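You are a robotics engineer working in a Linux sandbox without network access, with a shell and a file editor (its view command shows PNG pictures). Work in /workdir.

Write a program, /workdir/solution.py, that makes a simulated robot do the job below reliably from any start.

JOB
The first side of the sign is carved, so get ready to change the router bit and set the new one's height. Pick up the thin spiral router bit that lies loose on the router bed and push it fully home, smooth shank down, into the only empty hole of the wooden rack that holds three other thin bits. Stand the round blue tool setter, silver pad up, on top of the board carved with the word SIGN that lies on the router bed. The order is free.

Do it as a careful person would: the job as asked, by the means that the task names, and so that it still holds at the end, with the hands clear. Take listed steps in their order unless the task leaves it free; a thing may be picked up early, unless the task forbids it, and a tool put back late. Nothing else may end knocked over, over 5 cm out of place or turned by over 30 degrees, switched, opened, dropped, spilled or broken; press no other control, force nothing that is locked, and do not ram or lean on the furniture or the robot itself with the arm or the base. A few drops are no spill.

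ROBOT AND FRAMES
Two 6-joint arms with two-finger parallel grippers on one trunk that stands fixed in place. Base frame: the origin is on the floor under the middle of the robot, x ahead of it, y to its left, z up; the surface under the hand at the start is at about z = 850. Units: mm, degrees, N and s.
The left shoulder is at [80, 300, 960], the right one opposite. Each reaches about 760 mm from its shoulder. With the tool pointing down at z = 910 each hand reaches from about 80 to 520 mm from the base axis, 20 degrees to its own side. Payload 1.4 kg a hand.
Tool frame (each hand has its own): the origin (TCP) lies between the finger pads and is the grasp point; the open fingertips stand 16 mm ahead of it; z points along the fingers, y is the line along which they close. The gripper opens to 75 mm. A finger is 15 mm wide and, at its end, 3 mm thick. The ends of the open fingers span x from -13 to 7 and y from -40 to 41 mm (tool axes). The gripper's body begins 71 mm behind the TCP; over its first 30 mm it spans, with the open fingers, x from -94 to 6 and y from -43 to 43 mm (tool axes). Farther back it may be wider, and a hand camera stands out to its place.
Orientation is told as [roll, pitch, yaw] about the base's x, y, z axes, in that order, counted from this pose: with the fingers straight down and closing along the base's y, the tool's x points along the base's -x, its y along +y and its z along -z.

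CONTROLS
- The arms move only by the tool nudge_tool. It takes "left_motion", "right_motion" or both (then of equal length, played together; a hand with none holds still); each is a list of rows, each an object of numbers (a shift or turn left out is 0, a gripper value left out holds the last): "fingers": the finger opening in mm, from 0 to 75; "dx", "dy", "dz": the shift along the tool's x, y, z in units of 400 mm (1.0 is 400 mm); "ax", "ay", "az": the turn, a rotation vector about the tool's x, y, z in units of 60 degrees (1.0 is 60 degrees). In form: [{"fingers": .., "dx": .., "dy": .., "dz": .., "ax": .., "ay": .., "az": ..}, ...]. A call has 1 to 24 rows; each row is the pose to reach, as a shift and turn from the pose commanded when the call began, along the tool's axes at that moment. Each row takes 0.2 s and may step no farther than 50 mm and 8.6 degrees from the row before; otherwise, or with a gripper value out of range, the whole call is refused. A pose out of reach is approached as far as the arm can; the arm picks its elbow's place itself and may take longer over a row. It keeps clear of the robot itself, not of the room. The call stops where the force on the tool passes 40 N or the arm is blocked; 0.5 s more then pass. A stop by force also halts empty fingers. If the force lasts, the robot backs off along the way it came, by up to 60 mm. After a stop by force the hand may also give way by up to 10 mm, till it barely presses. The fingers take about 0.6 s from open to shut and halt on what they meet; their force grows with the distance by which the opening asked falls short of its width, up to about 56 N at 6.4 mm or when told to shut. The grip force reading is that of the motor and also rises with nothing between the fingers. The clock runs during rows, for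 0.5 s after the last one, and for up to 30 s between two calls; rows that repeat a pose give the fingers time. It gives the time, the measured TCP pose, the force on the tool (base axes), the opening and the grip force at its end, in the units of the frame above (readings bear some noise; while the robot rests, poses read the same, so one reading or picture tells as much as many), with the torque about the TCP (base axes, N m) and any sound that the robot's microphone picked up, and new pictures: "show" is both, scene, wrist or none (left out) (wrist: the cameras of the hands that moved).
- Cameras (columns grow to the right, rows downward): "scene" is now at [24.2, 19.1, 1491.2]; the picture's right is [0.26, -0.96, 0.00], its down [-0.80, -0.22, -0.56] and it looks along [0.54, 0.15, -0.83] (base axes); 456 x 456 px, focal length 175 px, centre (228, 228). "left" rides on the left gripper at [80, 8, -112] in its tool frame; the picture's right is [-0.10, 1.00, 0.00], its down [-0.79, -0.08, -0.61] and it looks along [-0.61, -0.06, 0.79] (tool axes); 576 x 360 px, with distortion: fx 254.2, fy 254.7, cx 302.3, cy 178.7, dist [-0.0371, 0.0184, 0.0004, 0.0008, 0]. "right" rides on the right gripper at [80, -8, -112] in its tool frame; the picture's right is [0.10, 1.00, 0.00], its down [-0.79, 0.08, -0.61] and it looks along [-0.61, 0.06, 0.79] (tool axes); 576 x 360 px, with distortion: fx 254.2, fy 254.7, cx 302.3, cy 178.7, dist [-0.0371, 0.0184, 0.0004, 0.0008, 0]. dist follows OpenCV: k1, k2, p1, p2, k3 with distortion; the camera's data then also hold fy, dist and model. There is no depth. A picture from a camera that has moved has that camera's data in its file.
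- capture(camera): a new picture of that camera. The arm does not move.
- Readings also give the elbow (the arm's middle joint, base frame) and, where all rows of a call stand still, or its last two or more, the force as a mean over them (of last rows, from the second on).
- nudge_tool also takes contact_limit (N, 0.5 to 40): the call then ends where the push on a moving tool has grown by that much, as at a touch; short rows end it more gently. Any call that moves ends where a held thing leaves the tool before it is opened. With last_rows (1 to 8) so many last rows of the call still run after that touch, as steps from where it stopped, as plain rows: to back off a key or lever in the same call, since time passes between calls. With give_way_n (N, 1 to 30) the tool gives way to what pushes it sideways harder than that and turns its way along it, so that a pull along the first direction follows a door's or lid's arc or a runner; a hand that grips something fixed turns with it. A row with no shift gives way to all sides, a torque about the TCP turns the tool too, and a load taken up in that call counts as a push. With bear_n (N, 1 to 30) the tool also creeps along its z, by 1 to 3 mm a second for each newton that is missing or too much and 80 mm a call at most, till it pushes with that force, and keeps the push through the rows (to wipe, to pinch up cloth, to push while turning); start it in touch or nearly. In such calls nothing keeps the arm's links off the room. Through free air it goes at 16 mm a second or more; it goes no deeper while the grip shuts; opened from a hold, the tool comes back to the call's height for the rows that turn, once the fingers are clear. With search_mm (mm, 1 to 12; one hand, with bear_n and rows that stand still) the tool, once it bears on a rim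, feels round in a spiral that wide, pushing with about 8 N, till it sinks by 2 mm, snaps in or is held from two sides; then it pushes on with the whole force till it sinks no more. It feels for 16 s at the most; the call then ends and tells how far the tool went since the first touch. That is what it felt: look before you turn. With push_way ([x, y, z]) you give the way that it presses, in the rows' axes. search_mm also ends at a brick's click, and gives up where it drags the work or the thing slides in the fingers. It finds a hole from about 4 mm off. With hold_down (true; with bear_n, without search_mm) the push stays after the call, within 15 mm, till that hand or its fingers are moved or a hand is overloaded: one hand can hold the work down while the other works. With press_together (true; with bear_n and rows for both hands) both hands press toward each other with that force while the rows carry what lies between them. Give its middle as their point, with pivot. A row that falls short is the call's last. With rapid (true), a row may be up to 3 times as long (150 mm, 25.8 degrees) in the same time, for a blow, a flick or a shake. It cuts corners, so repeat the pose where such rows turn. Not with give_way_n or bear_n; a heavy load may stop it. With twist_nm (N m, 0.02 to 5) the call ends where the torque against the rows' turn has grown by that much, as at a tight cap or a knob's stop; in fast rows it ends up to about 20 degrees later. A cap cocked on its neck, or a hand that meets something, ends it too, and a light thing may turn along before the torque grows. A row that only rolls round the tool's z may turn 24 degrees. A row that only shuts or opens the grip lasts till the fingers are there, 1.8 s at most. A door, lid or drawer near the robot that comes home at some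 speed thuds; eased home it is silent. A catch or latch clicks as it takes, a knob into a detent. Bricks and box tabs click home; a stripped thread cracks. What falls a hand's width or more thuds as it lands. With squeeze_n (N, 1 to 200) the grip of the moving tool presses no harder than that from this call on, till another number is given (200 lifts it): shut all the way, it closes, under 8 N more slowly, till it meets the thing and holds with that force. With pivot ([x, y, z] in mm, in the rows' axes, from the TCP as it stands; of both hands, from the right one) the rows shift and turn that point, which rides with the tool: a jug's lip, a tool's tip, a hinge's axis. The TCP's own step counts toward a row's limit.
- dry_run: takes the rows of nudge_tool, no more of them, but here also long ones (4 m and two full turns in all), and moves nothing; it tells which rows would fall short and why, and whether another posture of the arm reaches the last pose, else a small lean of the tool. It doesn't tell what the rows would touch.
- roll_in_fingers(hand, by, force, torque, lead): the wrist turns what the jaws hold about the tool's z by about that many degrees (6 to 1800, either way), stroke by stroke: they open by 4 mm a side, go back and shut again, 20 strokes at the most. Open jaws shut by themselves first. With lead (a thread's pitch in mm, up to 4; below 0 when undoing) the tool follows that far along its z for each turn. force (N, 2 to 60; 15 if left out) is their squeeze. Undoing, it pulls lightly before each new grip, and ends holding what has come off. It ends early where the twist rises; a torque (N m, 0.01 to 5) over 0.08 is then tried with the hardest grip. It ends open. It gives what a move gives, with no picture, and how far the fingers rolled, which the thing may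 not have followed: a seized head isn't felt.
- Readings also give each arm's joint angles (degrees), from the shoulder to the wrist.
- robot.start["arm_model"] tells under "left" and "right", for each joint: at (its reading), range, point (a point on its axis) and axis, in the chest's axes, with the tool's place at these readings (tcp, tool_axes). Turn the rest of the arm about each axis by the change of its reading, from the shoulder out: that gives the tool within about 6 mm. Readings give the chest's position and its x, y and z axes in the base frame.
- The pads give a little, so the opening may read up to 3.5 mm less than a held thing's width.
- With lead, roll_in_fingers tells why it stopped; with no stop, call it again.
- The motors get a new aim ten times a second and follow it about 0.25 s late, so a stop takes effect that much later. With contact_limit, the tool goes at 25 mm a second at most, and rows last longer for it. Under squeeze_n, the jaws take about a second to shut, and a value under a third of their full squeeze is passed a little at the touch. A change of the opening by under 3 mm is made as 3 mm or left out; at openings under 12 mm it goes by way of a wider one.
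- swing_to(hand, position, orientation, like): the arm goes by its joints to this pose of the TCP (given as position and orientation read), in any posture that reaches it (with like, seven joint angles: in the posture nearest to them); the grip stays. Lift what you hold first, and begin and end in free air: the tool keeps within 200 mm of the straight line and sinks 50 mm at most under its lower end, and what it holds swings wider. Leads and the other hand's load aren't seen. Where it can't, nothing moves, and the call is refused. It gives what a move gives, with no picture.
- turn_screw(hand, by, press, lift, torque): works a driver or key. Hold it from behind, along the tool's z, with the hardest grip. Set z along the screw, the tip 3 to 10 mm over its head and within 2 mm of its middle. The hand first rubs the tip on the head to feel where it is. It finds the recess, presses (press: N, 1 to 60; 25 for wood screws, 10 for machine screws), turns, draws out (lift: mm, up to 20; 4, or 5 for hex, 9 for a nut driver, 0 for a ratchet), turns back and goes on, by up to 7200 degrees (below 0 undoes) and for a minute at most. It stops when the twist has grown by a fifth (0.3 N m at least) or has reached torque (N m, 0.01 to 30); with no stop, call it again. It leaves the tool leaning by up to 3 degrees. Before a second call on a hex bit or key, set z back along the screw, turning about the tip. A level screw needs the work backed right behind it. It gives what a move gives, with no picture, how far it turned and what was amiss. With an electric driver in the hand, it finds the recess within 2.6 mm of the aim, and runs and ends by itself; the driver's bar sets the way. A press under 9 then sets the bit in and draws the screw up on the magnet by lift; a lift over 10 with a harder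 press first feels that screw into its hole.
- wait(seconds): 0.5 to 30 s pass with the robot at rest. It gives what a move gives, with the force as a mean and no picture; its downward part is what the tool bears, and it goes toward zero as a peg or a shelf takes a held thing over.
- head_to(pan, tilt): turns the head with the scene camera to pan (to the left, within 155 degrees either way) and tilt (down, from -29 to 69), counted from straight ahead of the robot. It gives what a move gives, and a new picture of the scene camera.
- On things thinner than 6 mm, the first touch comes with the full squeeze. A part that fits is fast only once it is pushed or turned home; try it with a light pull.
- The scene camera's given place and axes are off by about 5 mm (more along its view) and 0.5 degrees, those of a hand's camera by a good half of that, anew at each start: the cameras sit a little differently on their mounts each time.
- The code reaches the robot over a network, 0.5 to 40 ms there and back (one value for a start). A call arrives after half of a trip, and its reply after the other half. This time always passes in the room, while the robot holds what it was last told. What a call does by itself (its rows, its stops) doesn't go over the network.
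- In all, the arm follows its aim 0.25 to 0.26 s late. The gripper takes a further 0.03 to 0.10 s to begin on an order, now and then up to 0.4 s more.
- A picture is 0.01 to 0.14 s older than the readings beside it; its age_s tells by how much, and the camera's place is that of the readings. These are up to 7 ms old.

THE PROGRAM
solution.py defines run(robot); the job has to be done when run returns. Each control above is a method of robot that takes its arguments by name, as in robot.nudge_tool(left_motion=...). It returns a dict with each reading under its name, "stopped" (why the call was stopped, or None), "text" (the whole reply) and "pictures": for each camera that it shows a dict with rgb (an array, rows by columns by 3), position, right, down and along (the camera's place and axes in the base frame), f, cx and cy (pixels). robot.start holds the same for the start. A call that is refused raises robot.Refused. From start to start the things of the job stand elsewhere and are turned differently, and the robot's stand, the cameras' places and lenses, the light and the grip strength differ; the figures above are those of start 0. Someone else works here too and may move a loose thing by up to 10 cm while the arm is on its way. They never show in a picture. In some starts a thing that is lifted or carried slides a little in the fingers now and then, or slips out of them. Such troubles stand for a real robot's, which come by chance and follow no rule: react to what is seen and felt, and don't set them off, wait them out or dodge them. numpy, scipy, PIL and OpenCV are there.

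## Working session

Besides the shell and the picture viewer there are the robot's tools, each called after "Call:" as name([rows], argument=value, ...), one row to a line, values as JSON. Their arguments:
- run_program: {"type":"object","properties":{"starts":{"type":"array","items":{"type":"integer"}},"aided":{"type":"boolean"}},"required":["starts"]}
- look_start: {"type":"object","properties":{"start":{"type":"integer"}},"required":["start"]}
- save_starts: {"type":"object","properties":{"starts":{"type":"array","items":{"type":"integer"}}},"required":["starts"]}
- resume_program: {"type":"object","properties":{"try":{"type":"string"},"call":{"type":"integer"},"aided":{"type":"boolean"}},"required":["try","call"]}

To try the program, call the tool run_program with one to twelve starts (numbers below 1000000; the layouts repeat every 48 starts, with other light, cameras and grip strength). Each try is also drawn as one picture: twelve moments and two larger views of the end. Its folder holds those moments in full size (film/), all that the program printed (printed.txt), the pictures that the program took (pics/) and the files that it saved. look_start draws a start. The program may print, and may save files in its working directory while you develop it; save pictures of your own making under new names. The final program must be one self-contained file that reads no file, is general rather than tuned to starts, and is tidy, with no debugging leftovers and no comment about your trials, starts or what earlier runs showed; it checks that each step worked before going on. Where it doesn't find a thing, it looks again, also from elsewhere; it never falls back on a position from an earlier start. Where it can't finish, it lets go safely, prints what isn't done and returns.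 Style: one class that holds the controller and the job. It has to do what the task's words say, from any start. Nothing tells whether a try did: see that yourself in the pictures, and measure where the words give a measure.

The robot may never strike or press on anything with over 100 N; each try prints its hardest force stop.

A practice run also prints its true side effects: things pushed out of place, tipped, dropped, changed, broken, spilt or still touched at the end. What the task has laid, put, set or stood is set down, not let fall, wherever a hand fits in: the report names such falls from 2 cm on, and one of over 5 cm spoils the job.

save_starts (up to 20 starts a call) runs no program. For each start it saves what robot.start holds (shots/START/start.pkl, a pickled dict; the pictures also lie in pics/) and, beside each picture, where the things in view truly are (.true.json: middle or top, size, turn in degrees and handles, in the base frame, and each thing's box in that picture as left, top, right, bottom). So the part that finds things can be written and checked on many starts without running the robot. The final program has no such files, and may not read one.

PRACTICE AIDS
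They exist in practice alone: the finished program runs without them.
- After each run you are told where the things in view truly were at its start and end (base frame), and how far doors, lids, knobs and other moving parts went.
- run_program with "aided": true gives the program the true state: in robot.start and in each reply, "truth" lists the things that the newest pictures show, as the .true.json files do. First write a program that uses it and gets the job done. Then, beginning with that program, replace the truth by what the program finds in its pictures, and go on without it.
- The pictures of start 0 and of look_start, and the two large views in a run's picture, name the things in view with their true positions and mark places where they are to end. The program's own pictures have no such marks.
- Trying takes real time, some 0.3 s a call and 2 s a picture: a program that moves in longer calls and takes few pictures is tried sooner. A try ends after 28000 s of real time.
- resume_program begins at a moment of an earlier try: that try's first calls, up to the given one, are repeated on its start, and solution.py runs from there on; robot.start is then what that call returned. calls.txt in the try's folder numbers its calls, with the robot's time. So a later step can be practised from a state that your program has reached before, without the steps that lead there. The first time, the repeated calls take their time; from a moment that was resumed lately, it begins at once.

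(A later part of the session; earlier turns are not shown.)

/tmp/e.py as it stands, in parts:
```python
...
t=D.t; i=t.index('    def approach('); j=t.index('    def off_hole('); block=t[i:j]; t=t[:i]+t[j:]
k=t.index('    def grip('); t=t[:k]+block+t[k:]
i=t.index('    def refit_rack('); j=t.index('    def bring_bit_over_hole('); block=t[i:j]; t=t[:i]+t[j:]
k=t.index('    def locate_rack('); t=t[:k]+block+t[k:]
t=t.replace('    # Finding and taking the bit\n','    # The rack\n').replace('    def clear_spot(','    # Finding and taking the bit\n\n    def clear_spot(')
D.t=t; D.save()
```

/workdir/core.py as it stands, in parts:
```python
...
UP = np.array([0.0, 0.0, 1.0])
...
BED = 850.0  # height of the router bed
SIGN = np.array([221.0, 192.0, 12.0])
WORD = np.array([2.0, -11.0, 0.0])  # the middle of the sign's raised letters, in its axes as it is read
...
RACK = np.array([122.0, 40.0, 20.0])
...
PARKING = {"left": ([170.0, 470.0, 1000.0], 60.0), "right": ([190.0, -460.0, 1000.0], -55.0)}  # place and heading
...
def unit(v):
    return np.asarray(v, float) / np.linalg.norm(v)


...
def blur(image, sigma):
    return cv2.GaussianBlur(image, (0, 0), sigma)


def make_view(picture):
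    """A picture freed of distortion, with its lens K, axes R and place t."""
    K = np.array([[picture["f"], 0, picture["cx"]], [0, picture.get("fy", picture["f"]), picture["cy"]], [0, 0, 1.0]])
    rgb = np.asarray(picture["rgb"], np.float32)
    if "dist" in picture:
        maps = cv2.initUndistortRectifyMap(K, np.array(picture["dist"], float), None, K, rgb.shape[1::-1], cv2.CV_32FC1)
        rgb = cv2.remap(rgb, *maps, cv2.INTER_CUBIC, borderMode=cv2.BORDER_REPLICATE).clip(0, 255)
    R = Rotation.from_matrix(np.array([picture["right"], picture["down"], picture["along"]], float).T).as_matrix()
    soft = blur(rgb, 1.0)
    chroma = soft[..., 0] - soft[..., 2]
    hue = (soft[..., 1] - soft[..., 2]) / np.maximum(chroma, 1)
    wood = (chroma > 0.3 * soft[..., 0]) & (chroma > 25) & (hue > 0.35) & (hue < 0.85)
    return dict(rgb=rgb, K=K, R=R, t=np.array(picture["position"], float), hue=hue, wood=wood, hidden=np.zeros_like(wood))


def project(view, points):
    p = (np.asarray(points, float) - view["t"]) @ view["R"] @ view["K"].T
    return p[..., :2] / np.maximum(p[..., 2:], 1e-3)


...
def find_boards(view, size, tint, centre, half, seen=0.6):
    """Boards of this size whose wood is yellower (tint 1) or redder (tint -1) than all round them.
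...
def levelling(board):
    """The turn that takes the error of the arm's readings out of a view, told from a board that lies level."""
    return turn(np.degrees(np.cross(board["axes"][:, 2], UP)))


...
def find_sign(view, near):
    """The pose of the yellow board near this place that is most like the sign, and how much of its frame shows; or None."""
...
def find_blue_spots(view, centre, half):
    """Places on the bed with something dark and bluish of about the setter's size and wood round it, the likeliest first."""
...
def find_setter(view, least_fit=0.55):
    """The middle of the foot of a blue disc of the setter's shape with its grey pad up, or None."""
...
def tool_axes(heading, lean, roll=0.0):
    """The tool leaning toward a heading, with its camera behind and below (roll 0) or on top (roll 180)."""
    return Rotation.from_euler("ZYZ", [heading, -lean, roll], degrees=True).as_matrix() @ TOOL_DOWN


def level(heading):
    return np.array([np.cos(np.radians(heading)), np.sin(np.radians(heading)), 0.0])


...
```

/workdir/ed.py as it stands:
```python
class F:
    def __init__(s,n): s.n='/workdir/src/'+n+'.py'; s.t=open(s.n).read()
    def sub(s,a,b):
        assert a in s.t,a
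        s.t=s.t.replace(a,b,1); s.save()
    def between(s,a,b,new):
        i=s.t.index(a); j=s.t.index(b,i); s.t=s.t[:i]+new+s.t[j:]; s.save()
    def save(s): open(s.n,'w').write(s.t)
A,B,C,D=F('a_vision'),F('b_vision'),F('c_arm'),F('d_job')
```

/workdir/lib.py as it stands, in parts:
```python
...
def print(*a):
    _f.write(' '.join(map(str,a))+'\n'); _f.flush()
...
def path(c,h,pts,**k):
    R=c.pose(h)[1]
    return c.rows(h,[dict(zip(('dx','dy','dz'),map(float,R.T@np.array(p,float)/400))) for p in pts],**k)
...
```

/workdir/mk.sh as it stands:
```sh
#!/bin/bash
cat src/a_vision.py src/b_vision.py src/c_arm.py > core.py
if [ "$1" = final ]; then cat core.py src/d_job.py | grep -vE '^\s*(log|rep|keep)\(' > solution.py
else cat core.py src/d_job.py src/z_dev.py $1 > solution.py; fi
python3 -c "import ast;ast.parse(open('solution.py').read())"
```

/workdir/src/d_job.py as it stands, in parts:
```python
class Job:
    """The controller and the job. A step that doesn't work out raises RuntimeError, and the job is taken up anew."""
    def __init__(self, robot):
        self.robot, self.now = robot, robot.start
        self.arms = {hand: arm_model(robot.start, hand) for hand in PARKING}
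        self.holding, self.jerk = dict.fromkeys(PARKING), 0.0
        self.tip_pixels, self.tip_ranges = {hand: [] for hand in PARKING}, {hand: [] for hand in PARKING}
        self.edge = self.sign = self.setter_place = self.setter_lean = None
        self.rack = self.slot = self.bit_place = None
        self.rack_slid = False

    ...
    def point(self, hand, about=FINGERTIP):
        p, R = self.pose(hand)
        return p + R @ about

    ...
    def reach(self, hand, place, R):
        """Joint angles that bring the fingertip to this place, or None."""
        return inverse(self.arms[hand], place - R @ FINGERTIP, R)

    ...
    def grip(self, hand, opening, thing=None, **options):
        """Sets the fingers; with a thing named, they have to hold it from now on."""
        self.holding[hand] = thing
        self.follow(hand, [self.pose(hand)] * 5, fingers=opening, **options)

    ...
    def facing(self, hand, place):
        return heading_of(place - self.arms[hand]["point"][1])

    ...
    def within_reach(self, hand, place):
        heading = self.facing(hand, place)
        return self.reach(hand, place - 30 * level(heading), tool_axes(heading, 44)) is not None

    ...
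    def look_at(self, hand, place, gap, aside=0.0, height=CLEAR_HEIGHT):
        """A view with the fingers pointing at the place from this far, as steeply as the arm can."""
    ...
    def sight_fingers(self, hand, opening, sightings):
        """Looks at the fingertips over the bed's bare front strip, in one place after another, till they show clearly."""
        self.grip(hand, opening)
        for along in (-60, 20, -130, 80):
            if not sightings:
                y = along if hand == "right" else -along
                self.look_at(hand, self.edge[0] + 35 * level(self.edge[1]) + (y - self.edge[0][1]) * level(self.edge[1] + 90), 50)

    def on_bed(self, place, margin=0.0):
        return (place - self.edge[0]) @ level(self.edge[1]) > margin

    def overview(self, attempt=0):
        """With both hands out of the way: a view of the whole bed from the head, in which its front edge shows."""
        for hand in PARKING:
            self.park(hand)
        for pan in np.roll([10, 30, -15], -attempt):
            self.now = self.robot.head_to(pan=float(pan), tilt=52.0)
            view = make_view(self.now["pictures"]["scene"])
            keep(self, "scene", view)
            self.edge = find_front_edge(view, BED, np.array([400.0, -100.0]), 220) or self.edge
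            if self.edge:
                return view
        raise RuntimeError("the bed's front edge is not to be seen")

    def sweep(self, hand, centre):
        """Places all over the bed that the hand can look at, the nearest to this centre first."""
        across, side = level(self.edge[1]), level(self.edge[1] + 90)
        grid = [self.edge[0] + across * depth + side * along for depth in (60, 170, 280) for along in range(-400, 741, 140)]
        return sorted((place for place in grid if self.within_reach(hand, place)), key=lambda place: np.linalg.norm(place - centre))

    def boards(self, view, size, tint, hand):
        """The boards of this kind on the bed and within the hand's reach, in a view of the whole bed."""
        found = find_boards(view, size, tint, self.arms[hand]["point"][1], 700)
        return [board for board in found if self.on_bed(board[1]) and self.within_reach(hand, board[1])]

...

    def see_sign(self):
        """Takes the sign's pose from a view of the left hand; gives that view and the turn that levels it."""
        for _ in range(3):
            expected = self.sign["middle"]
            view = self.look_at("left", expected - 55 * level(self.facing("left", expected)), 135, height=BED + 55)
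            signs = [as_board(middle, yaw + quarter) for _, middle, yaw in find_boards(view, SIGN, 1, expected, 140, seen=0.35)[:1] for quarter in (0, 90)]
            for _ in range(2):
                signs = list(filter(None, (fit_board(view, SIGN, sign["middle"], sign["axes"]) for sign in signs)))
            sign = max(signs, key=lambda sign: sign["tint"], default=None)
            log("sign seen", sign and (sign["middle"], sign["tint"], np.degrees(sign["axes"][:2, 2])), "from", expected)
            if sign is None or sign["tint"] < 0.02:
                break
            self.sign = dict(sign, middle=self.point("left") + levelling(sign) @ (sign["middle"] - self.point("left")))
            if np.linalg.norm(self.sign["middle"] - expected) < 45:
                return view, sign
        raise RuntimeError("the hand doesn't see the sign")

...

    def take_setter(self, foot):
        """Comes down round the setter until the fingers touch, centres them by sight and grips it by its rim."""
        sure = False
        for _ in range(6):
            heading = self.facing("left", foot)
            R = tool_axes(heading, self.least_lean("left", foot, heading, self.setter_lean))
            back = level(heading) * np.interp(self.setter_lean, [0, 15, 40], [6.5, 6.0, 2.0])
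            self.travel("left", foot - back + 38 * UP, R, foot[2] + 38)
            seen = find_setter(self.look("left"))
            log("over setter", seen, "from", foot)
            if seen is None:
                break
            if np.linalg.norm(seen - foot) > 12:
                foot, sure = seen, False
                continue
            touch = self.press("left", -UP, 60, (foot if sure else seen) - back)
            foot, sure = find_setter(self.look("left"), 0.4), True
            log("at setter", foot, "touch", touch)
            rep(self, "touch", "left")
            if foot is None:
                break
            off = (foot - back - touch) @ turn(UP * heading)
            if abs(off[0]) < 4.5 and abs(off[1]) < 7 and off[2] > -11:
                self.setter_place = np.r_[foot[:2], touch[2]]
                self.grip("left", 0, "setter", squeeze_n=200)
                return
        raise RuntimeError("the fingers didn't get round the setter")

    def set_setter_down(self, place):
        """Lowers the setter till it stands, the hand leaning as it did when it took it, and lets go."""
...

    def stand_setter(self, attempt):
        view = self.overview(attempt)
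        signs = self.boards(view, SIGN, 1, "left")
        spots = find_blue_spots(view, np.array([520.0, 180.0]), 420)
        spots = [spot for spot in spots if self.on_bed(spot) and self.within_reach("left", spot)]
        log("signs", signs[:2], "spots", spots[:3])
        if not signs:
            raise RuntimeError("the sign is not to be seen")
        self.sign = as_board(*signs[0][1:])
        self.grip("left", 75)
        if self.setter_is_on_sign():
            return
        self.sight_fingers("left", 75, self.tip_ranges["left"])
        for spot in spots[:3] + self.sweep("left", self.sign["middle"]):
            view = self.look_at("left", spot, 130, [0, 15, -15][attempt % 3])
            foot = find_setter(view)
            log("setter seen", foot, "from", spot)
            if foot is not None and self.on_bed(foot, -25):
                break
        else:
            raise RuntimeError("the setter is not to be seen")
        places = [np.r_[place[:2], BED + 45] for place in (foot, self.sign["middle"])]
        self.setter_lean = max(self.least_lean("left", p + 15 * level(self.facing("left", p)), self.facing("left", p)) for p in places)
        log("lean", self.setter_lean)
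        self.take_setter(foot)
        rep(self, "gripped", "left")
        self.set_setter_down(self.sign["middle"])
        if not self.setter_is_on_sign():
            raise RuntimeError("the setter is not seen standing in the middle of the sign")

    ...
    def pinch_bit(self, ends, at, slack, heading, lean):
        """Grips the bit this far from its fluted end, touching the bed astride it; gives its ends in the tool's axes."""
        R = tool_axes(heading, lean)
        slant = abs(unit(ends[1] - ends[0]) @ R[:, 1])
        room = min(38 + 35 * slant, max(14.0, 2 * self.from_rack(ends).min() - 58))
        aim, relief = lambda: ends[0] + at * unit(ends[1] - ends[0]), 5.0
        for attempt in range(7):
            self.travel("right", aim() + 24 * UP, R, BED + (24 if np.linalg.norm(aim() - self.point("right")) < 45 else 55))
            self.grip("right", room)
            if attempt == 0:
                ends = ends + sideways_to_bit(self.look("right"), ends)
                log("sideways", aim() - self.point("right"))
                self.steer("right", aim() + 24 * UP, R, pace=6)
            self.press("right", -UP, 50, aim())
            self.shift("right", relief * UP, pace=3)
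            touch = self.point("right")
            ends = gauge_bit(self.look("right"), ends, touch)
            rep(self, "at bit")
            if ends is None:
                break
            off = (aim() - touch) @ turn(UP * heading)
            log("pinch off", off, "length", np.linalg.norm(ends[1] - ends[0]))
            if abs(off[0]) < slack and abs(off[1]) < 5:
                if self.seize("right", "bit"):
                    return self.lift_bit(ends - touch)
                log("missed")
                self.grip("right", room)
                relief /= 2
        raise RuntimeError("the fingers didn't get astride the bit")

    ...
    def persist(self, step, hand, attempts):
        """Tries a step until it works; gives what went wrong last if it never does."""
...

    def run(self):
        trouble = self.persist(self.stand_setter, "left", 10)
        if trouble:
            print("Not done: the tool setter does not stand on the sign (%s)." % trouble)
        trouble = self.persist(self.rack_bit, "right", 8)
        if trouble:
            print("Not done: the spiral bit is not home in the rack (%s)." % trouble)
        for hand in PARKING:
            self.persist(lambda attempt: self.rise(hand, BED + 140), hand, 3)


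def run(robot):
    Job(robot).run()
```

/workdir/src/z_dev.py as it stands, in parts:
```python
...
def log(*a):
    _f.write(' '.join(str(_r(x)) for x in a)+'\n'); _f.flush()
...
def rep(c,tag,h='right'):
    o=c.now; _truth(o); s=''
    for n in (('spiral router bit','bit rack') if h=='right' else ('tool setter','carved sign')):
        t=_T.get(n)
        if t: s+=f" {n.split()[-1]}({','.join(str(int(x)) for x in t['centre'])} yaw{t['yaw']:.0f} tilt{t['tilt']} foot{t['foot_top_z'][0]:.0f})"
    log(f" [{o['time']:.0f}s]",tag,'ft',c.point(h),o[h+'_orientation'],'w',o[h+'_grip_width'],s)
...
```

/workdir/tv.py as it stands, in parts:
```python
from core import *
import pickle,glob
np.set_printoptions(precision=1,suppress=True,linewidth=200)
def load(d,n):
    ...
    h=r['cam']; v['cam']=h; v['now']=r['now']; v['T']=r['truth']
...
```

View /workdir/v/a.png

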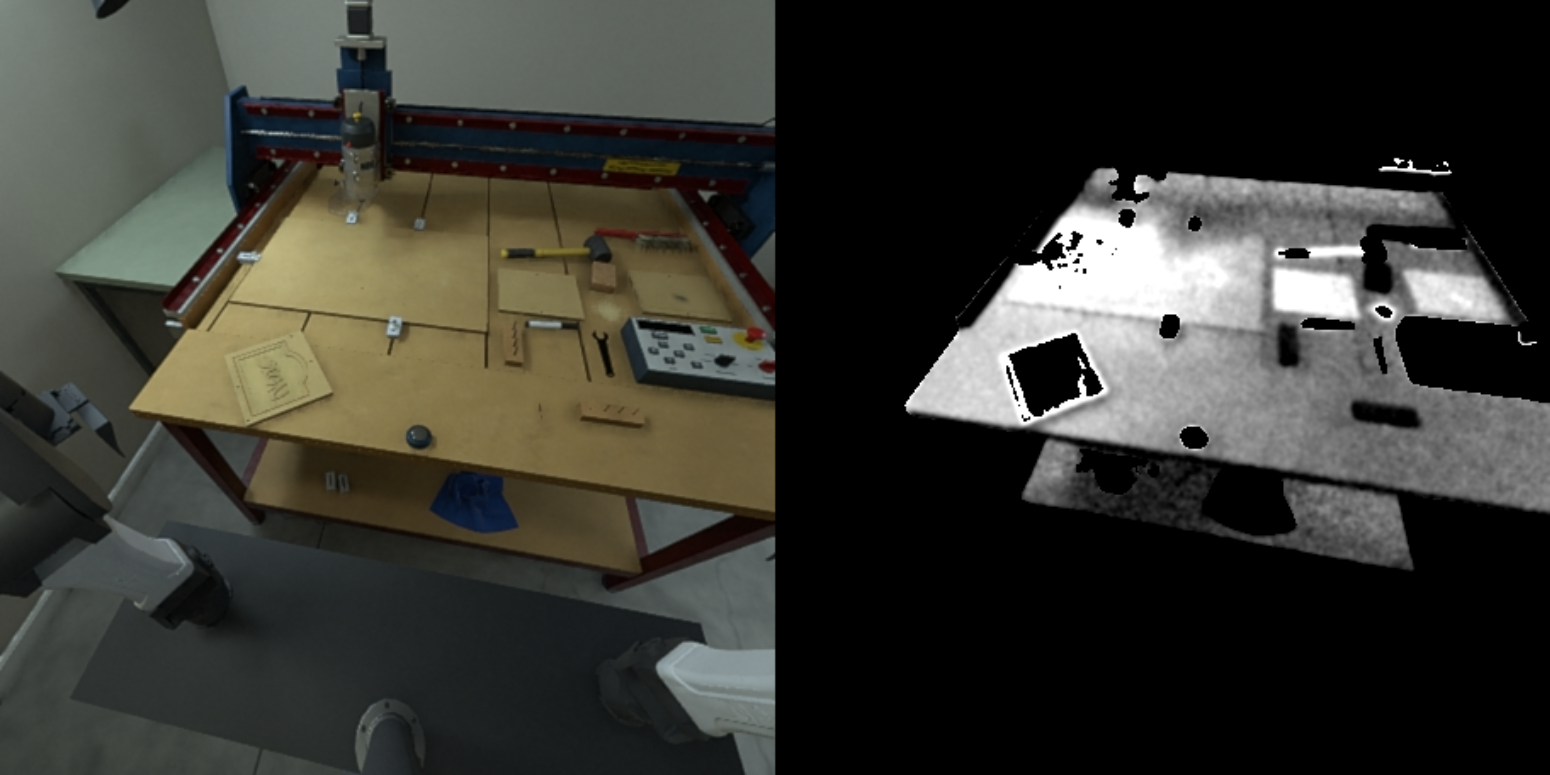

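```bash
cd /workdir; ls shots | wc -l; cat > wb.py <<'P'
from tv import *
import os
rows=[]
for d in sorted(glob.glob('shots/*/start.pkl')):
    s=pickle.load(open(d,'rb'))
    for cam,p in s['pictures'].items():
        soft=blur(np.asarray(p['rgb'],np.float32),1.0); c=soft[...,0]-soft[...,2]; h=(soft[...,1]-soft[...,2])/np.maximum(c,1)
        m=(c>0.25*soft[...,0])&(c>20)&(h>0.2)&(h<1.2)
        if m.sum()<3000: continue
        rows.append((d.split('/')[1],cam,np.median(h[m]),np.percentile(h[m],97),np.median((c/np.maximum(soft[...,0],1))[m]),np.median(c[m])))
np.set_printoptions(precision=2)
for cam in ('scene','left','right'):
    a=np.array([r[2:] for r in rows if r[1]==cam]); print(cam,len(a)); print(np.percentile(a,[0,5,50,95,100],axis=0))
rows=[]
for d in sorted(glob.glob('runs/0*_start*')):
    if int(d[5:8])<25: continue
    seen=set()
    for f in sorted(glob.glob(d+'/v*.pkl'))[:14]:
        r=pickle.load(open(f,'rb'))
        if r['cam'] in seen: continue
        seen.add(r['cam'])
        soft=blur(r['view']['rgb'].astype(np.float32),1.0); c=soft[...,0]-soft[...,2]; h=(soft[...,1]-soft[...,2])/np.maximum(c,1)
        m=(c>0.25*soft[...,0])&(c>20)&(h>0.2)&(h<1.2)
        rows.append((d[5:],r['cam'],np.median(h[m]),np.percentile(h[m],97),np.median((c/np.maximum(soft[...,0],1))[m]),np.median(c[m])))
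for cam in ('scene','left','right'):
    a=np.array([r[2:] for r in rows if r[1]==cam]); print(cam,len(a)); print(np.percentile(a,[0,5,50,95,100],axis=0))
print([(r[0],r[1],round(float(r[2]),2)) for r in rows if r[2]>0.72 or r[2]<0.5])
P
python3 wb.py
```

```text
48
scene 48
[[ 0.53  0.58  0.29 27.97]
 [ 0.55  0.61  0.3  29.74]
 [ 0.58  0.66  0.53 43.99]
 [ 0.64  0.81  0.56 54.23]
 [ 0.73  0.85  0.57 63.79]]
left 48
[[ 0.48  0.52  0.47 46.9 ]
 [ 0.53  0.59  0.5  48.77]
 [ 0.57  0.64  0.57 62.54]
 [ 0.62  0.72  0.62 78.27]
 [ 0.7   0.83  0.67 80.44]]
right 48
[[ 0.52  0.55  0.51 41.94]
 [ 0.54  0.56  0.52 48.08]
 [ 0.57  0.6   0.57 57.21]
 [ 0.61  0.64  0.61 67.61]
 [ 0.62  0.65  0.62 80.43]]
scene 109
[[ 0.53  0.59  0.3  28.67]
 [ 0.55  0.61  0.34 31.36]
 [ 0.57  0.65  0.54 49.52]
 [ 0.62  0.77  0.56 62.7 ]
 [ 0.73  0.86  0.58 77.93]]
left 48
[[  0.49   0.56   0.46  50.86]
 [  0.54   0.6    0.49  53.33]
 [  0.58   0.65   0.55  67.25]
 [  0.65   0.73   0.6   90.44]
 [  0.7    0.82   0.63 105.41]]
right 99
[[ 0.53  0.57  0.5  45.23]
 [ 0.54  0.58  0.52 51.07]
 [ 0.58  0.63  0.56 60.99]
 [ 0.61  0.65  0.6  78.8 ]
 [ 0.62  0.67  0.62 89.77]]
[('040_start36', 'left', 0.49), ('040_start37', 'scene', 0.73)]
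```

```bash
cd /workdir; cat > wb2.py <<'P'
from tv import *
rows=[]
for d in sorted(glob.glob('runs/0*_start*')):
    if int(d[5:8])<10: continue
    fs=sorted(glob.glob(d+'/v*.pkl'))
    if len(fs)<3: continue
    for n in (1,2):
        try: v=load(d[5:],n)
        except Exception: continue
        soft=blur(v['rgb'],1.0); c=soft[...,0]-soft[...,2]
        for name,sz in (('carved sign',60),('bit rack',8)):
            T=v['T'].get(name)
            if T is None or (v['cam']!='scene' and name=='bit rack') or v['cam']=='right': continue
            g=np.array(T['centre'])+np.random.uniform(-sz,sz,(200,3))*[1,1,0]; g[:,2]=862 if sz>10 else 870
            uv=project(v,g).round().astype(int); ok=(uv>=0).all(1)&(uv<v['hue'].shape[::-1]).all(1); uv=uv[ok]
            if len(uv)<50: continue
            at=(uv[:,1],uv[:,0])
            rows.append((d[5:],v['cam']+name,np.median(v['hue'][at]),np.median(v['hue'][at])-np.median(v['hue'][v['wood']]),np.median((c/soft[...,0].clip(1))[at]),np.median(c[at])))
np.set_printoptions(precision=2)
for k in sorted({r[1] for r in rows}):
    a=np.array([r[2:] for r in rows if r[1]==k]); print(k,len(a)); print(np.percentile(a,[0,5,50,95,100],axis=0))
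P
python3 wb2.py
```

```text
leftcarved sign 44
[[  0.53   0.03   0.4   50.74]
 [  0.58   0.04   0.44  55.79]
 [  0.64   0.06   0.49  71.76]
 [  0.72   0.08   0.56  97.79]
 [  0.81   0.11   0.59 110.36]]
scenebit rack 111
[[ 0.49 -0.09  0.48 44.27]
 [ 0.5  -0.06  0.55 49.63]
 [ 0.52 -0.05  0.6  64.72]
 [ 0.57 -0.03  0.63 85.71]
 [ 0.64 -0.02  0.65 94.57]]
scenecarved sign 120
[[  0.59   0.05   0.34  53.55]
 [  0.6    0.05   0.44  58.18]
 [  0.64   0.07   0.5   81.06]
 [  0.69   0.09   0.54 106.23]
 [  0.9    0.18   0.55 114.74]]
```

```bash
cd /workdir; python3 - <<'P'
import sys; sys.path.insert(0,'/workdir')
from ed import *
A.sub('''    wood = (chroma > 0.3 * soft[..., 0]) & (chroma > 25) & (hue > 0.35) & (hue < 0.85)
''','''    wood = (chroma > 0.3 * soft[..., 0]) & (chroma > 25) & (hue > 0.35)
    wood &= hue < (np.median(hue[wood]) + 0.28 if wood.any() else 0)
''')
D.between('    def see_sign(self):','    def take_setter(','''    def see_sign(self, near):
        """Takes the place of the sign's word from views of the left hand; gives the last, with the sign's pose in it."""
        for gap, aside in ((135, 0), (135, 0), (155, 12), (155, -12)):
            view = self.look_at("left", near - 55 * level(self.facing("left", near)), gap, aside, BED + 55)
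            sign, fingertip = find_sign(view, near), self.point("left")
            if sign is None:
                break
            word = fingertip + levelling(sign) @ (sign["middle"] + sign["axes"] @ WORD - fingertip)
            log("sign seen", word, sign["tint"], sign["frame"], np.degrees(sign["axes"][:2, 2]), "from", near)
            if sign["frame"] > 0.62 and np.linalg.norm(word - near) < 55:
                self.word = word
                return view, sign
            near = np.r_[word[:2], near[2]]
            if not self.within_reach("left", near):
                break
        return None

    def setter_is_on_sign(self, places):
        """Looks for the sign at these places; tells whether the setter stands on its word, whose letters bear it level."""
        view, sign = next(filter(None, map(self.see_sign, places)), (None, None))
        if sign is None:
            raise RuntimeError("the sign is not to be seen")
        foot = find_setter(view)
        if foot is None:
            return False
        eye, off = (view["t"] - sign["middle"]) @ sign["axes"], (foot - sign["middle"]) @ sign["axes"]
        off = eye + (off - eye) * eye[2] / (eye[2] - off[2]) - WORD
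        log("setter off the middle", off)
        rep(self, "checked", "left")
        return bool(abs(off[0]) < 30 and abs(off[1]) < 14)

''')
D.between('    def stand_setter(self, attempt):','        self.sight_fingers("left"','''    def stand_setter(self, attempt):
        self.grip("left", 75)
        if attempt == 0 and self.word is not None and self.setter_is_on_sign([self.word]):
            return
        view, centre = self.overview(attempt), np.array([520.0, 180.0, BED])
        signs = [board[1] for board in self.boards(view, SIGN, 1, "left")]
        spots = [spot for spot in find_blue_spots(view, centre[:2], 420) if self.on_bed(spot) and self.within_reach("left", spot)]
        log("signs", signs[:2], "spots", spots[:3])
        if self.setter_is_on_sign(signs[:2] + self.sweep("left", self.arms["left"]["tcp"])[attempt % 2::2]):
            return
''')
D.sub('self.sweep("left", self.sign["middle"])','self.sweep("left", self.word)')
D.sub('for place in (foot, self.sign["middle"])]','for place in (foot, self.word)]')
D.sub('''        self.set_setter_down(self.sign["middle"])
        if not self.setter_is_on_sign():
            raise RuntimeError("the setter is not seen standing in the middle of the sign")''','''        self.set_setter_down(self.word)
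        if not self.setter_is_on_sign([self.word]):
            raise RuntimeError("the setter is not seen standing on the sign's word")''')
D.sub('self.edge = self.sign = self.setter_place','self.edge = self.word = self.setter_place')
D.sub('''        view, centre = self.overview(attempt), np.array([520.0, 180.0, BED])
''','''        view = self.overview(attempt)
''')
D.sub('''        spots = [spot for spot in find_blue_spots(view, centre[:2], 420) if self.on_bed(spot) and self.within_reach("left", spot)]
''','''        spots = find_blue_spots(view, np.array([520.0, 180.0]), 420)
        spots = [spot for spot in spots if self.on_bed(spot) and self.within_reach("left", spot)]
''')
D.between('    def run(self):','        for hand in PARKING:\n            self.persist(lambda','''    def run(self):
        self.persist(self.stand_setter, "left", 10)
        trouble = self.persist(self.rack_bit, "right", 8)
        if trouble:
            print("Not done: the spiral bit is not home in the rack (%s)." % trouble)
        trouble = self.persist(self.stand_setter, "left", 4)  # only looks, if the setter still stands there
        if trouble:
            print("Not done: the tool setter does not stand on the sign (%s)." % trouble)
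''')
# the aim of the pinch as a plain function
D.sub('''        aim, relief = lambda: ends[0] + at * unit(ends[1] - ends[0]), 5.0
        for attempt''','''        relief = 5.0

        def aim():
            return ends[0] + at * unit(ends[1] - ends[0])

        for attempt''')
P
grep -n 'self.sign\b' src/*.py; python3 - <<'P'
import pickle,numpy as np
s=pickle.load(open('/workdir/shots/0/start.pkl','rb')); print(s['arm_model']['left']['tcp'], s['arm_model']['left']['at'])
P
cat src/only_bit.py; ./mk.sh; OMP_NUM_THREADS=1 python3 - <<'P'
from tv import *
v=load('040_start37',1); print(find_boards(v,SIGN,1,np.array([80.,300,960]),700)[:2]); print(find_boards(v,RACK,-1,np.array([80.,-300,960]),700)[:3]); print(find_blue_spots(v,np.array([520.,180]),420)[:3]); print({k:t['centre'] for k,t in v['T'].items()})
P
```

```text
[397.3, 300.4, -74.8] [-0.27, 26.72, 0.0, 93.22, 59.97, 89.53, -0.25]
Job.stand_setter=lambda self,attempt:None

_p=Job.persist
Job.persist=lambda self,step,hand,attempts:_p(self,step,hand,min(attempts,3))
[(0.0502668134868145, array([521.3, 363.6, 862. ]), 35.0), (0.013759024441242218, array([749.7, 503.7, 862. ]), 95.0)]
[(0.05657820776104927, array([ 527., -367.,  870.]), 90.0), (0.040291380137205124, array([ 696.5, -174. ,  870. ]), 10.0), (0.026942329481244087, array([352.6, 208.9, 870. ]), 105.0)]
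[array([404.,  16., 850.]), array([276., -48., 850.]), array([ 276., -140.,  850.])]Traceback (most recent call last):
  File "<stdin>", line 2, in <module>
KeyError: 'centre'
```

```bash
cd /workdir; python3 - <<'P'
import sys; sys.path.insert(0,'/workdir')
from ed import *
D.sub('self.sweep("left", self.arms["left"]["tcp"])[attempt % 2::2]','self.sweep("left", self.point("left"))[attempt % 2::2]')
P
cat > src/x_off.py <<'P'

Job.rack_bit=lambda self,attempt:None
_ssd=Job.set_setter_down; _first=[True]
def _off(self,place):
    if _first[0]:
        _first[0]=False
        rng=np.random.default_rng(int(abs(place[0]*1000)))
        for _ in range(50):
            o=level(rng.uniform(0,360))*rng.choice([40,60,80,95,100,105])
            if self.on_bed(place+o,45) and self.reach('left',place+o+40*UP,tool_axes(self.facing('left',place+o),34)) is not None: break
        log('OFFSET',o); place=place+o
    _ssd(self,place)
Job.set_setter_down=_off
P
./mk.sh src/x_off.py
```

```text
(no output)
```

Call:
run_program(starts=[37,48,31,25,12,41,17,6], aided=true)

```text
start 37: the program ran to its end; ended at 128 s after 118 calls; force stops 0; side effects: none; picture: runs/048_start37/film.png
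truly, at the start (base frame, mm): spiral router bit middle [519.0, -230.0, 852.0], turned 90.0 degrees; front bit rack hole top [530.0, -328.0, 854.0], turned 180.0 degrees; tool setter middle [407.0, 20.0, 858.0], turned 94.0 degrees; carved sign middle [514.0, 364.0, 856.0], turned -143.0 degrees; bit rack middle [530.0, -370.0, 860.0], turned 180.0 degrees; tool setter pad middle [407.0, 20.0, 868.0], slid to -0.0 (shut 0.0, open 3.0); pin block middle [705.0, -175.0, 860.0], turned -90.0 degrees; forward jog key middle [670.0, -503.0, 903.0], slid to -0.0 (shut 0.0, open 3.0); left jog key middle [695.0, -476.0, 903.0], slid to -0.0 (shut 0.0, open 3.0); wing nut middle [709.0, 121.0, 876.0], turned -90.0 degrees; hold-down clamp middle [711.0, 121.0, 860.0], turned 91.0 degrees; clamp bolt middle [709.0, 121.0, 863.0], turned -90.0 degrees; down jog key middle [666.0, -558.0, 903.0], slid to -0.0 (shut 0.0, open 3.0); locating pin middle [750.0, -175.0, 876.0], turned -90.0 degrees; right jog key middle [695.0, -530.0, 903.0], slid to -0.0 (shut 0.0, open 3.0); back jog key middle [720.0, -503.0, 903.0], slid to -0.0 (shut 0.0, open 3.0)
truly, at the end (base frame, mm): front bit rack hole top [530.0, -328.0, 854.0], turned 180.0 degrees; tool setter middle [509.0, 370.0, 870.0], turned 147.0 degrees; carved sign middle [515.0, 362.0, 856.0], turned -143.0 degrees; tool setter pad middle [509.0, 370.0, 880.0], slid to -0.0 (shut 0.0, open 3.0); fine router bit middle [530.0, -412.0, 873.0], turned 180.0 degrees; ball-nose router bit middle [530.0, -384.0, 873.0], turned 180.0 degrees; engraving router bit middle [530.0, -356.0, 873.0], turned 180.0 degrees; bit rack middle [530.0, -370.0, 860.0], turned 180.0 degrees; wing nut middle [709.0, 121.0, 876.0], turned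 -90.0 degrees; hold-down clamp middle [711.0, 121.0, 860.0], turned 91.0 degrees; clamp bolt middle [709.0, 121.0, 863.0], turned -90.0 degrees
truly, parts that move: tool setter pad slides from 0 (shut) to 3 (open) mm: -0 at the start, -0 to -0 on the way, -0 at the end; forward jog key slides from 0 (shut) to 3 (open) mm: -0 at the start, -0 to -0 on the way, -0 at the end; left jog key slides from 0 (shut) to 3 (open) mm: -0 at the start, -0 to -0 on the way, -0 at the end; down jog key slides from 0 (shut) to 3 (open) mm: -0 at the start, -0 to -0 on the way, -0 at the end; right jog key slides from 0 (shut) to 3 (open) mm: -0 at the start, -0 to -0 on the way, -0 at the end; back jog key slides from 0 (shut) to 3 (open) mm: -0 at the start, -0 to -0 on the way, -0 at the end; up jog key slides from 0 (shut) to 3 (open) mm: -0 at the start, -0 to -0 on the way, -0 at the end; program dial turns from 0 (shut) to 180 (open) degrees: 180 at the start, 180 to 180 on the way, 180 at the end

start 48: the program ran to its end; ended at 355 s after 263 calls; force stops 0; side effects: none; picture: runs/048_start48/film.png
truly, at the start (base frame, mm): front bit rack hole top [530.0, -228.0, 854.0], turned 180.0 degrees; tool setter middle [623.0, 185.0, 858.0], turned 68.0 degrees; carved sign middle [537.0, 498.0, 856.0], turned -120.0 degrees; ball-nose router bit middle [530.0, -284.0, 873.0], turned 180.0 degrees; bit rack middle [530.0, -270.0, 860.0], turned 180.0 degrees; engraving router bit middle [530.0, -256.0, 873.0], turned 180.0 degrees; tool setter pad middle [623.0, 185.0, 868.0], slid to -0.0 (shut 0.0, open 3.0); down jog key middle [666.0, -458.0, 903.0], slid to -0.0 (shut 0.0, open 3.0); wing nut middle [709.0, 221.0, 876.0], turned -90.0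 degrees; hold-down clamp middle [711.0, 221.0, 860.0], turned 91.0 degrees; collet spanner middle [723.0, -298.0, 852.0], turned 0.0 degrees; locating pin middle [660.0, -75.0, 876.0], turned -90.0 degrees; home key middle [749.0, -403.0, 903.0], slid to -0.0 (shut 0.0, open 3.0); locating pin middle [690.0, -75.0, 876.0], turned -90.0 degrees; pin block middle [705.0, -75.0, 860.0], turned -90.0 degrees; locating pin middle [720.0, -75.0, 876.0], turned -90.0 degrees
truly, at the end (base frame, mm): front bit rack hole top [530.0, -228.0, 854.0], turned 180.0 degrees; tool setter middle [600.0, 394.0, 866.0], turned 69.0 degrees; carved sign middle [536.0, 499.0, 856.0], turned -120.0 degrees; tool setter pad middle [603.0, 392.0, 875.0], slid to -0.0 (shut 0.0, open 3.0); wing nut middle [709.0, 221.0, 876.0], turned -90.0 degrees; hold-down clamp middle [711.0, 221.0, 860.0], turned 91.0 degrees; clamp bolt middle [709.0, 221.0, 863.0], turned -90.0 degrees; fine router bit middle [530.0, -312.0, 873.0], turned 180.0 degrees; spoilboard middle [971.0, 337.0, 856.0], turned -90.0 degrees; ball-nose router bit middle [530.0, -284.0, 873.0], turned 180.0 degrees; bit rack middle [530.0, -270.0, 860.0], turned 180.0 degrees
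truly, parts that move: tool setter pad slides from 0 (shut) to 3 (open) mm: -0 at the start, -0 to -0 on the way, -0 at the end; down jog key slides from 0 (shut) to 3 (open) mm: -0 at the start, -0 to -0 on the way, -0 at the end; home key slides from 0 (shut) to 3 (open) mm: -0 at the start, -0 to -0 on the way, -0 at the end
Not done: the tool setter does not stand on the sign (the fingers didn't get round the setter).

start 31: the program ran to its end; ended at 118 s after 104 calls; force stops 0; side effects: none; picture: runs/048_start31/film.png
truly, at the start (base frame, mm): spiral router bit middle [519.0, -230.0, 852.0], turned 90.0 degrees; tool setter middle [508.0, 84.0, 858.0], turned 122.0 degrees; carved sign middle [547.0, 388.0, 856.0], turned -126.0 degrees; bit rack middle [530.0, -370.0, 860.0], turned 180.0 degrees; tool setter pad middle [508.0, 84.0, 868.0], slid to -0.0 (shut 0.0, open 3.0); pin block middle [705.0, -175.0, 860.0], turned -90.0 degrees; forward jog key middle [670.0, -503.0, 903.0], slid to -0.0 (shut 0.0, open 3.0); collet spanner middle [723.0, -398.0, 852.0], turned 0.0 degrees; locating pin middle [720.0, -175.0, 876.0], turned -90.0 degrees; wing nut middle [709.0, 121.0, 876.0], turned -90.0 degrees; hold-down clamp middle [711.0, 121.0, 860.0], turned 91.0 degrees; clamp bolt middle [709.0, 121.0, 863.0], turned -90.0 degrees; down jog key middle [666.0, -558.0, 903.0], slid to -0.0 (shut 0.0, open 3.0); marker pen middle [794.0, -278.0, 859.0], turned -84.0 degrees; program dial middle [685.0, -615.0, 909.0], turned to 180.0 degrees (shut 0.0, open 180.0)
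truly, at the end (base frame, mm): front bit rack hole top [530.0, -328.0, 854.0], turned 180.0 degrees; tool setter middle [542.0, 386.0, 870.0], turned 163.0 degrees; carved sign middle [547.0, 388.0, 856.0], turned -126.0 degrees; tool setter pad middle [542.0, 386.0, 880.0], slid to -0.0 (shut 0.0, open 3.0); fine router bit middle [530.0, -412.0, 873.0], turned 180.0 degrees; ball-nose router bit middle [530.0, -384.0, 873.0], turned 180.0 degrees; wing nut middle [709.0, 121.0, 876.0], turned -90.0 degrees; engraving router bit middle [530.0, -356.0, 873.0], turned 180.0 degrees; bit rack middle [530.0, -370.0, 860.0], turned 180.0 degrees; hold-down clamp middle [711.0, 121.0, 860.0], turned 91.0 degrees; clamp bolt middle [709.0, 121.0, 863.0], turned -90.0 degrees
truly, parts that move: tool setter pad slides from 0 (shut) to 3 (open) mm: -0 at the start, -0 to -0 on the way, -0 at the end; forward jog key slides from 0 (shut) to 3 (open) mm: -0 at the start, -0 to -0 on the way, -0 at the end; down jog key slides from 0 (shut) to 3 (open) mm: -0 at the start, -0 to -0 on the way, -0 at the end; program dial turns from 0 (shut) to 180 (open) degrees: 180 at the start, 180 to 180 on the way, 180 at the end

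start 25: the program ran to its end; ended at 1071 s after 1058 calls; force stops 0; side effects: tool setter tipped; tool setter was dropped, not set down; tool setter was let fall 5 cm into its place; picture: runs/048_start25/film.png
truly, at the start (base frame, mm): spiral router bit middle [419.0, -130.0, 852.0], turned 90.0 degrees; front bit rack hole top [430.0, -228.0, 854.0], turned 180.0 degrees; tool setter middle [507.0, 122.0, 858.0], turned 124.0 degrees; carved sign middle [397.0, 431.0, 856.0], turned -154.0 degrees; fine router bit middle [430.0, -312.0, 873.0], turned 180.0 degrees; ball-nose router bit middle [430.0, -284.0, 873.0], turned 180.0 degrees; bit rack middle [430.0, -270.0, 860.0], turned 180.0 degrees; engraving router bit middle [430.0, -256.0, 873.0], turned 180.0 degrees; tool setter pad middle [507.0, 122.0, 868.0], slid to -0.0 (shut 0.0, open 3.0); hold-down clamp middle [611.0, 221.0, 860.0], turned 91.0 degrees; collet spanner middle [623.0, -298.0, 852.0], turned 0.0 degrees; down jog key middle [566.0, -458.0, 903.0], slid to -0.0 (shut 0.0, open 3.0); right jog key middle [595.0, -430.0, 903.0], slid to -0.0 (shut 0.0, open 3.0); up jog key middle [622.0, -458.0, 903.0], slid to -0.0 (shut 0.0, open 3.0); locating pin middle [560.0, -75.0, 876.0], turned -90.0 degrees; program dial middle [585.0, -515.0, 909.0], turned to 180.0 degrees (shut 0.0, open 180.0)
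truly, at the end (base frame, mm): front bit rack hole top [430.0, -228.0, 854.0], turned 180.0 degrees; tool setter middle [373.0, 553.0, 867.0], turned -113.0 degrees; carved sign middle [399.0, 440.0, 856.0], turned -148.0 degrees; engraving router bit middle [430.0, -256.0, 873.0], turned 180.0 degrees; ball-nose router bit middle [430.0, -284.0, 873.0], turned 180.0 degrees; bit rack middle [430.0, -270.0, 860.0], turned 180.0 degrees; fine router bit middle [430.0, -312.0, 873.0], turned 180.0 degrees; locating pin middle [560.0, -75.0, 876.0], turned -90.0 degrees; locating pin middle [590.0, -75.0, 876.0], turned -90.0 degrees; pin block middle [605.0, -75.0, 860.0], turned -90.0 degrees; locating pin middle [620.0, -75.0, 876.0], turned -90.0 degrees; locating pin middle [650.0, -75.0, 876.0], turned -90.0 degrees; collet spanner middle [623.0, -298.0, 852.0], turned 0.0 degrees; left jog key middle [595.0, -376.0, 903.0], slid to -0.0 (shut 0.0, open 3.0); forward jog key middle [570.0, -403.0, 903.0], slid to -0.0 (shut 0.0, open 3.0); marker pen middle [694.0, -178.0, 859.0], turned -84.0 degrees
truly, parts that move: tool setter pad slides from 0 (shut) to 3 (open) mm: -0 at the start, -0 to 3 on the way, 1.8 at the end; down jog key slides from 0 (shut) to 3 (open) mm: -0 at the start, -0 to -0 on the way, -0 at the end; right jog key slides from 0 (shut) to 3 (open) mm: -0 at the start, -0 to -0 on the way, -0 at the end; up jog key slides from 0 (shut) to 3 (open) mm: -0 at the start, -0 to -0 on the way, -0 at the end; program dial turns from 0 (shut) to 180 (open) degrees: 180 at the start, 180 to 180 on the way, 180 at the end; forward jog key slides from 0 (shut) to 3 (open) mm: -0 at the start, -0 to -0 on the way, -0 at the end; left jog key slides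 from 0 (shut) to 3 (open) mm: -0 at the start, -0 to -0 on the way, -0 at the end; power switch turns from 0 (shut) to 90 (open) degrees: 0 at the start, 0 to 0 on the way, 0 at the end
Not done: the tool setter does not stand on the sign (the setter is not to be seen).

start 12: the program ran to its end; ended at 112 s after 99 calls; force stops 0; side effects: none; picture: runs/048_start12/film.png
truly, at the start (base frame, mm): spiral router bit middle [469.0, -180.0, 852.0], turned 90.0 degrees; front bit rack hole top [480.0, -278.0, 854.0], turned 180.0 degrees; tool setter middle [511.0, 64.0, 858.0], turned 144.0 degrees; carved sign middle [559.0, 324.0, 856.0], turned -91.0 degrees; engraving router bit middle [480.0, -306.0, 873.0], turned 180.0 degrees; bit rack middle [480.0, -320.0, 860.0], turned 180.0 degrees; ball-nose router bit middle [480.0, -334.0, 873.0], turned 180.0 degrees; tool setter pad middle [511.0, 64.0, 868.0], slid to -0.0 (shut 0.0, open 3.0); forward jog key middle [620.0, -453.0, 903.0], slid to -0.0 (shut 0.0, open 3.0); locating pin middle [610.0, -125.0, 876.0], turned -90.0 degrees; collet spanner middle [673.0, -348.0, 852.0], turned 0.0 degrees; wing nut middle [659.0, 171.0, 876.0], turned -90.0 degrees; hold-down clamp middle [661.0, 171.0, 860.0], turned 91.0 degrees; locating pin middle [640.0, -125.0, 876.0], turned -90.0 degrees; down jog key middle [616.0, -508.0, 903.0], slid to -0.0 (shut 0.0, open 3.0); right jog key middle [645.0, -480.0, 903.0], slid to -0.0 (shut 0.0, open 3.0)
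truly, at the end (base frame, mm): front bit rack hole top [480.0, -278.0, 854.0], turned 180.0 degrees; tool setter middle [556.0, 324.0, 870.0], turned 171.0 degrees; carved sign middle [559.0, 324.0, 856.0], turned -91.0 degrees; tool setter pad middle [556.0, 324.0, 880.0], slid to -0.0 (shut 0.0, open 3.0); wing nut middle [659.0, 171.0, 876.0], turned -90.0 degrees; hold-down clamp middle [661.0, 171.0, 860.0], turned 91.0 degrees; fine router bit middle [480.0, -362.0, 873.0], turned 180.0 degrees; ball-nose router bit middle [480.0, -334.0, 873.0], turned 180.0 degrees; bit rack middle [480.0, -320.0, 860.0], turned 180.0 degrees; engraving router bit middle [480.0, -306.0, 873.0], turned 180.0 degrees; down jog key middle [616.0, -508.0, 903.0], slid to -0.0 (shut 0.0, open 3.0); forward jog key middle [620.0, -453.0, 903.0], slid to -0.0 (shut 0.0, open 3.0)
truly, parts that move: tool setter pad slides from 0 (shut) to 3 (open) mm: -0 at the start, -0 to -0 on the way, -0 at the end; forward jog key slides from 0 (shut) to 3 (open) mm: -0 at the start, -0 to -0 on the way, -0 at the end; down jog key slides from 0 (shut) to 3 (open) mm: -0 at the start, -0 to -0 on the way, -0 at the end; right jog key slides from 0 (shut) to 3 (open) mm: -0 at the start, -0 to -0 on the way, -0 at the end; back jog key slides from 0 (shut) to 3 (open) mm: -0 at the start, -0 to -0 on the way, -0 at the end

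start 41: the program ran to its end; ended at 121 s after 106 calls; force stops 0; side effects: none; picture: runs/048_start41/film.png
truly, at the start (base frame, mm): front bit rack hole top [530.0, -228.0, 854.0], turned 180.0 degrees; tool setter middle [596.0, 159.0, 858.0], turned 80.0 degrees; carved sign middle [470.0, 467.0, 856.0], turned -71.0 degrees; bit rack middle [530.0, -270.0, 860.0], turned 180.0 degrees; engraving router bit middle [530.0, -256.0, 873.0], turned 180.0 degrees; tool setter pad middle [596.0, 159.0, 868.0], slid to -0.0 (shut 0.0, open 3.0); forward jog key middle [670.0, -403.0, 903.0], slid to -0.0 (shut 0.0, open 3.0); down jog key middle [666.0, -458.0, 903.0], slid to -0.0 (shut 0.0, open 3.0); wing nut middle [709.0, 221.0, 876.0], turned -90.0 degrees; hold-down clamp middle [711.0, 221.0, 860.0], turned 91.0 degrees; right jog key middle [695.0, -430.0, 903.0], slid to -0.0 (shut 0.0, open 3.0); collet spanner middle [723.0, -298.0, 852.0], turned 0.0 degrees; back jog key middle [720.0, -403.0, 903.0], slid to -0.0 (shut 0.0, open 3.0); locating pin middle [660.0, -75.0, 876.0], turned -90.0 degrees; program dial middle [685.0, -515.0, 909.0], turned to 180.0 degrees (shut 0.0, open 180.0); up jog key middle [722.0, -458.0, 903.0], slid to -0.0 (shut 0.0, open 3.0)
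truly, at the end (base frame, mm): front bit rack hole top [530.0, -228.0, 854.0], turned 180.0 degrees; tool setter middle [472.0, 471.0, 870.0], turned 124.0 degrees; carved sign middle [470.0, 467.0, 856.0], turned -71.0 degrees; tool setter pad middle [472.0, 471.0, 880.0], slid to -0.0 (shut 0.0, open 3.0); wing nut middle [709.0, 221.0, 876.0], turned -90.0 degrees; hold-down clamp middle [711.0, 221.0, 860.0], turned 91.0 degrees; fine router bit middle [530.0, -312.0, 873.0], turned 180.0 degrees; clamp bolt middle [709.0, 221.0, 863.0], turned -90.0 degrees; ball-nose router bit middle [530.0, -284.0, 873.0], turned 180.0 degrees; bit rack middle [530.0, -270.0, 860.0], turned 180.0 degrees
truly, parts that move: tool setter pad slides from 0 (shut) to 3 (open) mm: -0 at the start, -0 to -0 on the way, -0 at the end; forward jog key slides from 0 (shut) to 3 (open) mm: -0 at the start, -0 to -0 on the way, -0 at the end; down jog key slides from 0 (shut) to 3 (open) mm: -0 at the start, -0 to -0 on the way, -0 at the end; right jog key slides from 0 (shut) to 3 (open) mm: -0 at the start, -0 to -0 on the way, -0 at the end; back jog key slides from 0 (shut) to 3 (open) mm: -0 at the start, -0 to -0 on the way, -0 at the end; program dial turns from 0 (shut) to 180 (open) degrees: 180 at the start, 180 to 180 on the way, 180 at the end; up jog key slides from 0 (shut) to 3 (open) mm: -0 at the start, -0 to -0 on the way, -0 at the end

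start 17: the program ran to its end; ended at 384 s after 293 calls; force stops 0; side effects: none; picture: runs/048_start17/film.png
truly, at the start (base frame, mm): front bit rack hole top [580.0, -278.0, 854.0], turned 180.0 degrees; tool setter middle [443.0, 200.0, 858.0], turned 171.0 degrees; carved sign middle [669.0, 344.0, 856.0], turned 84.0 degrees; tool setter pad middle [443.0, 200.0, 868.0], slid to -0.0 (shut 0.0, open 3.0); bit rack middle [580.0, -320.0, 860.0], turned 180.0 degrees; locating pin middle [710.0, -125.0, 876.0], turned -90.0 degrees; collet spanner middle [773.0, -348.0, 852.0], turned 0.0 degrees; hold-down clamp middle [761.0, 171.0, 860.0], turned 91.0 degrees; pin block middle [755.0, -125.0, 860.0], turned -90.0 degrees
truly, at the end (base frame, mm): front bit rack hole top [580.0, -278.0, 854.0], turned 180.0 degrees; tool setter middle [655.0, 335.0, 870.0], turned -169.0 degrees; carved sign middle [669.0, 344.0, 856.0], turned 84.0 degrees; tool setter pad middle [654.0, 335.0, 879.0], slid to -0.0 (shut 0.0, open 3.0); wing nut middle [759.0, 171.0, 876.0], turned -90.0 degrees; hold-down clamp middle [761.0, 171.0, 860.0], turned 91.0 degrees; clamp bolt middle [759.0, 171.0, 863.0], turned -90.0 degrees; spoilboard middle [1021.0, 287.0, 856.0], turned -90.0 degrees; fine router bit middle [580.0, -362.0, 873.0], turned 180.0 degrees; ball-nose router bit middle [580.0, -334.0, 873.0], turned 180.0 degrees; bit rack middle [580.0, -320.0, 860.0], turned 180.0 degrees
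truly, parts that move: tool setter pad slides from 0 (shut) to 3 (open) mm: -0 at the start, -0 to -0 on the way, -0 at the end
Not done: the tool setter does not stand on the sign (the fingers didn't get round the setter).

start 6: the program ran to its end; ended at 133 s after 126 calls; force stops 0; side effects: none; picture: runs/048_start6/film.png
truly, at the start (base frame, mm): front bit rack hole top [480.0, -278.0, 854.0], turned 180.0 degrees; tool setter middle [528.0, 107.0, 858.0], turned -98.0 degrees; carved sign middle [463.0, 277.0, 856.0], turned 170.0 degrees; engraving router bit middle [480.0, -306.0, 873.0], turned 180.0 degrees; bit rack middle [480.0, -320.0, 860.0], turned 180.0 degrees; ball-nose router bit middle [480.0, -334.0, 873.0], turned 180.0 degrees; tool setter pad middle [528.0, 107.0, 868.0], slid to -0.0 (shut 0.0, open 3.0); forward jog key middle [620.0, -453.0, 903.0], slid to -0.0 (shut 0.0, open 3.0); left jog key middle [645.0, -426.0, 903.0], slid to -0.0 (shut 0.0, open 3.0); locating pin middle [610.0, -125.0, 876.0], turned -90.0 degrees; collet spanner middle [673.0, -348.0, 852.0], turned 0.0 degrees; hold-down clamp middle [661.0, 171.0, 860.0], turned 91.0 degrees; down jog key middle [616.0, -508.0, 903.0], slid to -0.0 (shut 0.0, open 3.0); locating pin middle [640.0, -125.0, 876.0], turned -90.0 degrees; right jog key middle [645.0, -480.0, 903.0], slid to -0.0 (shut 0.0, open 3.0); back jog key middle [670.0, -453.0, 903.0], slid to -0.0 (shut 0.0, open 3.0)
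truly, at the end (base frame, mm): front bit rack hole top [480.0, -278.0, 854.0], turned 180.0 degrees; tool setter middle [468.0, 287.0, 870.0], turned -77.0 degrees; carved sign middle [463.0, 277.0, 856.0], turned 170.0 degrees; tool setter pad middle [468.0, 287.0, 880.0], slid to -0.0 (shut 0.0, open 3.0); wing nut middle [659.0, 171.0, 876.0], turned -90.0 degrees; hold-down clamp middle [661.0, 171.0, 860.0], turned 91.0 degrees; clamp bolt middle [659.0, 171.0, 863.0], turned -90.0 degrees; fine router bit middle [480.0, -362.0, 873.0], turned 180.0 degrees; ball-nose router bit middle [480.0, -334.0, 873.0], turned 180.0 degrees; engraving router bit middle [480.0, -306.0, 873.0], turned 180.0 degrees; bit rack middle [480.0, -320.0, 860.0], turned 180.0 degrees; forward jog key middle [620.0, -453.0, 903.0], slid to -0.0 (shut 0.0, open 3.0); down jog key middle [616.0, -508.0, 903.0], slid to -0.0 (shut 0.0, open 3.0)
truly, parts that move: tool setter pad slides from 0 (shut) to 3 (open) mm: -0 at the start, -0 to -0 on the way, -0 at the end; forward jog key slides from 0 (shut) to 3 (open) mm: -0 at the start, -0 to -0 on the way, -0 at the end; left jog key slides from 0 (shut) to 3 (open) mm: -0 at the start, -0 to -0 on the way, -0 at the end; down jog key slides from 0 (shut) to 3 (open) mm: -0 at the start, -0 to -0 on the way, -0 at the end; right jog key slides from 0 (shut) to 3 (open) mm: -0 at the start, -0 to -0 on the way, -0 at the end; back jog key slides from 0 (shut) to 3 (open) mm: -0 at the start, -0 to -0 on the way, -0 at the end
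```

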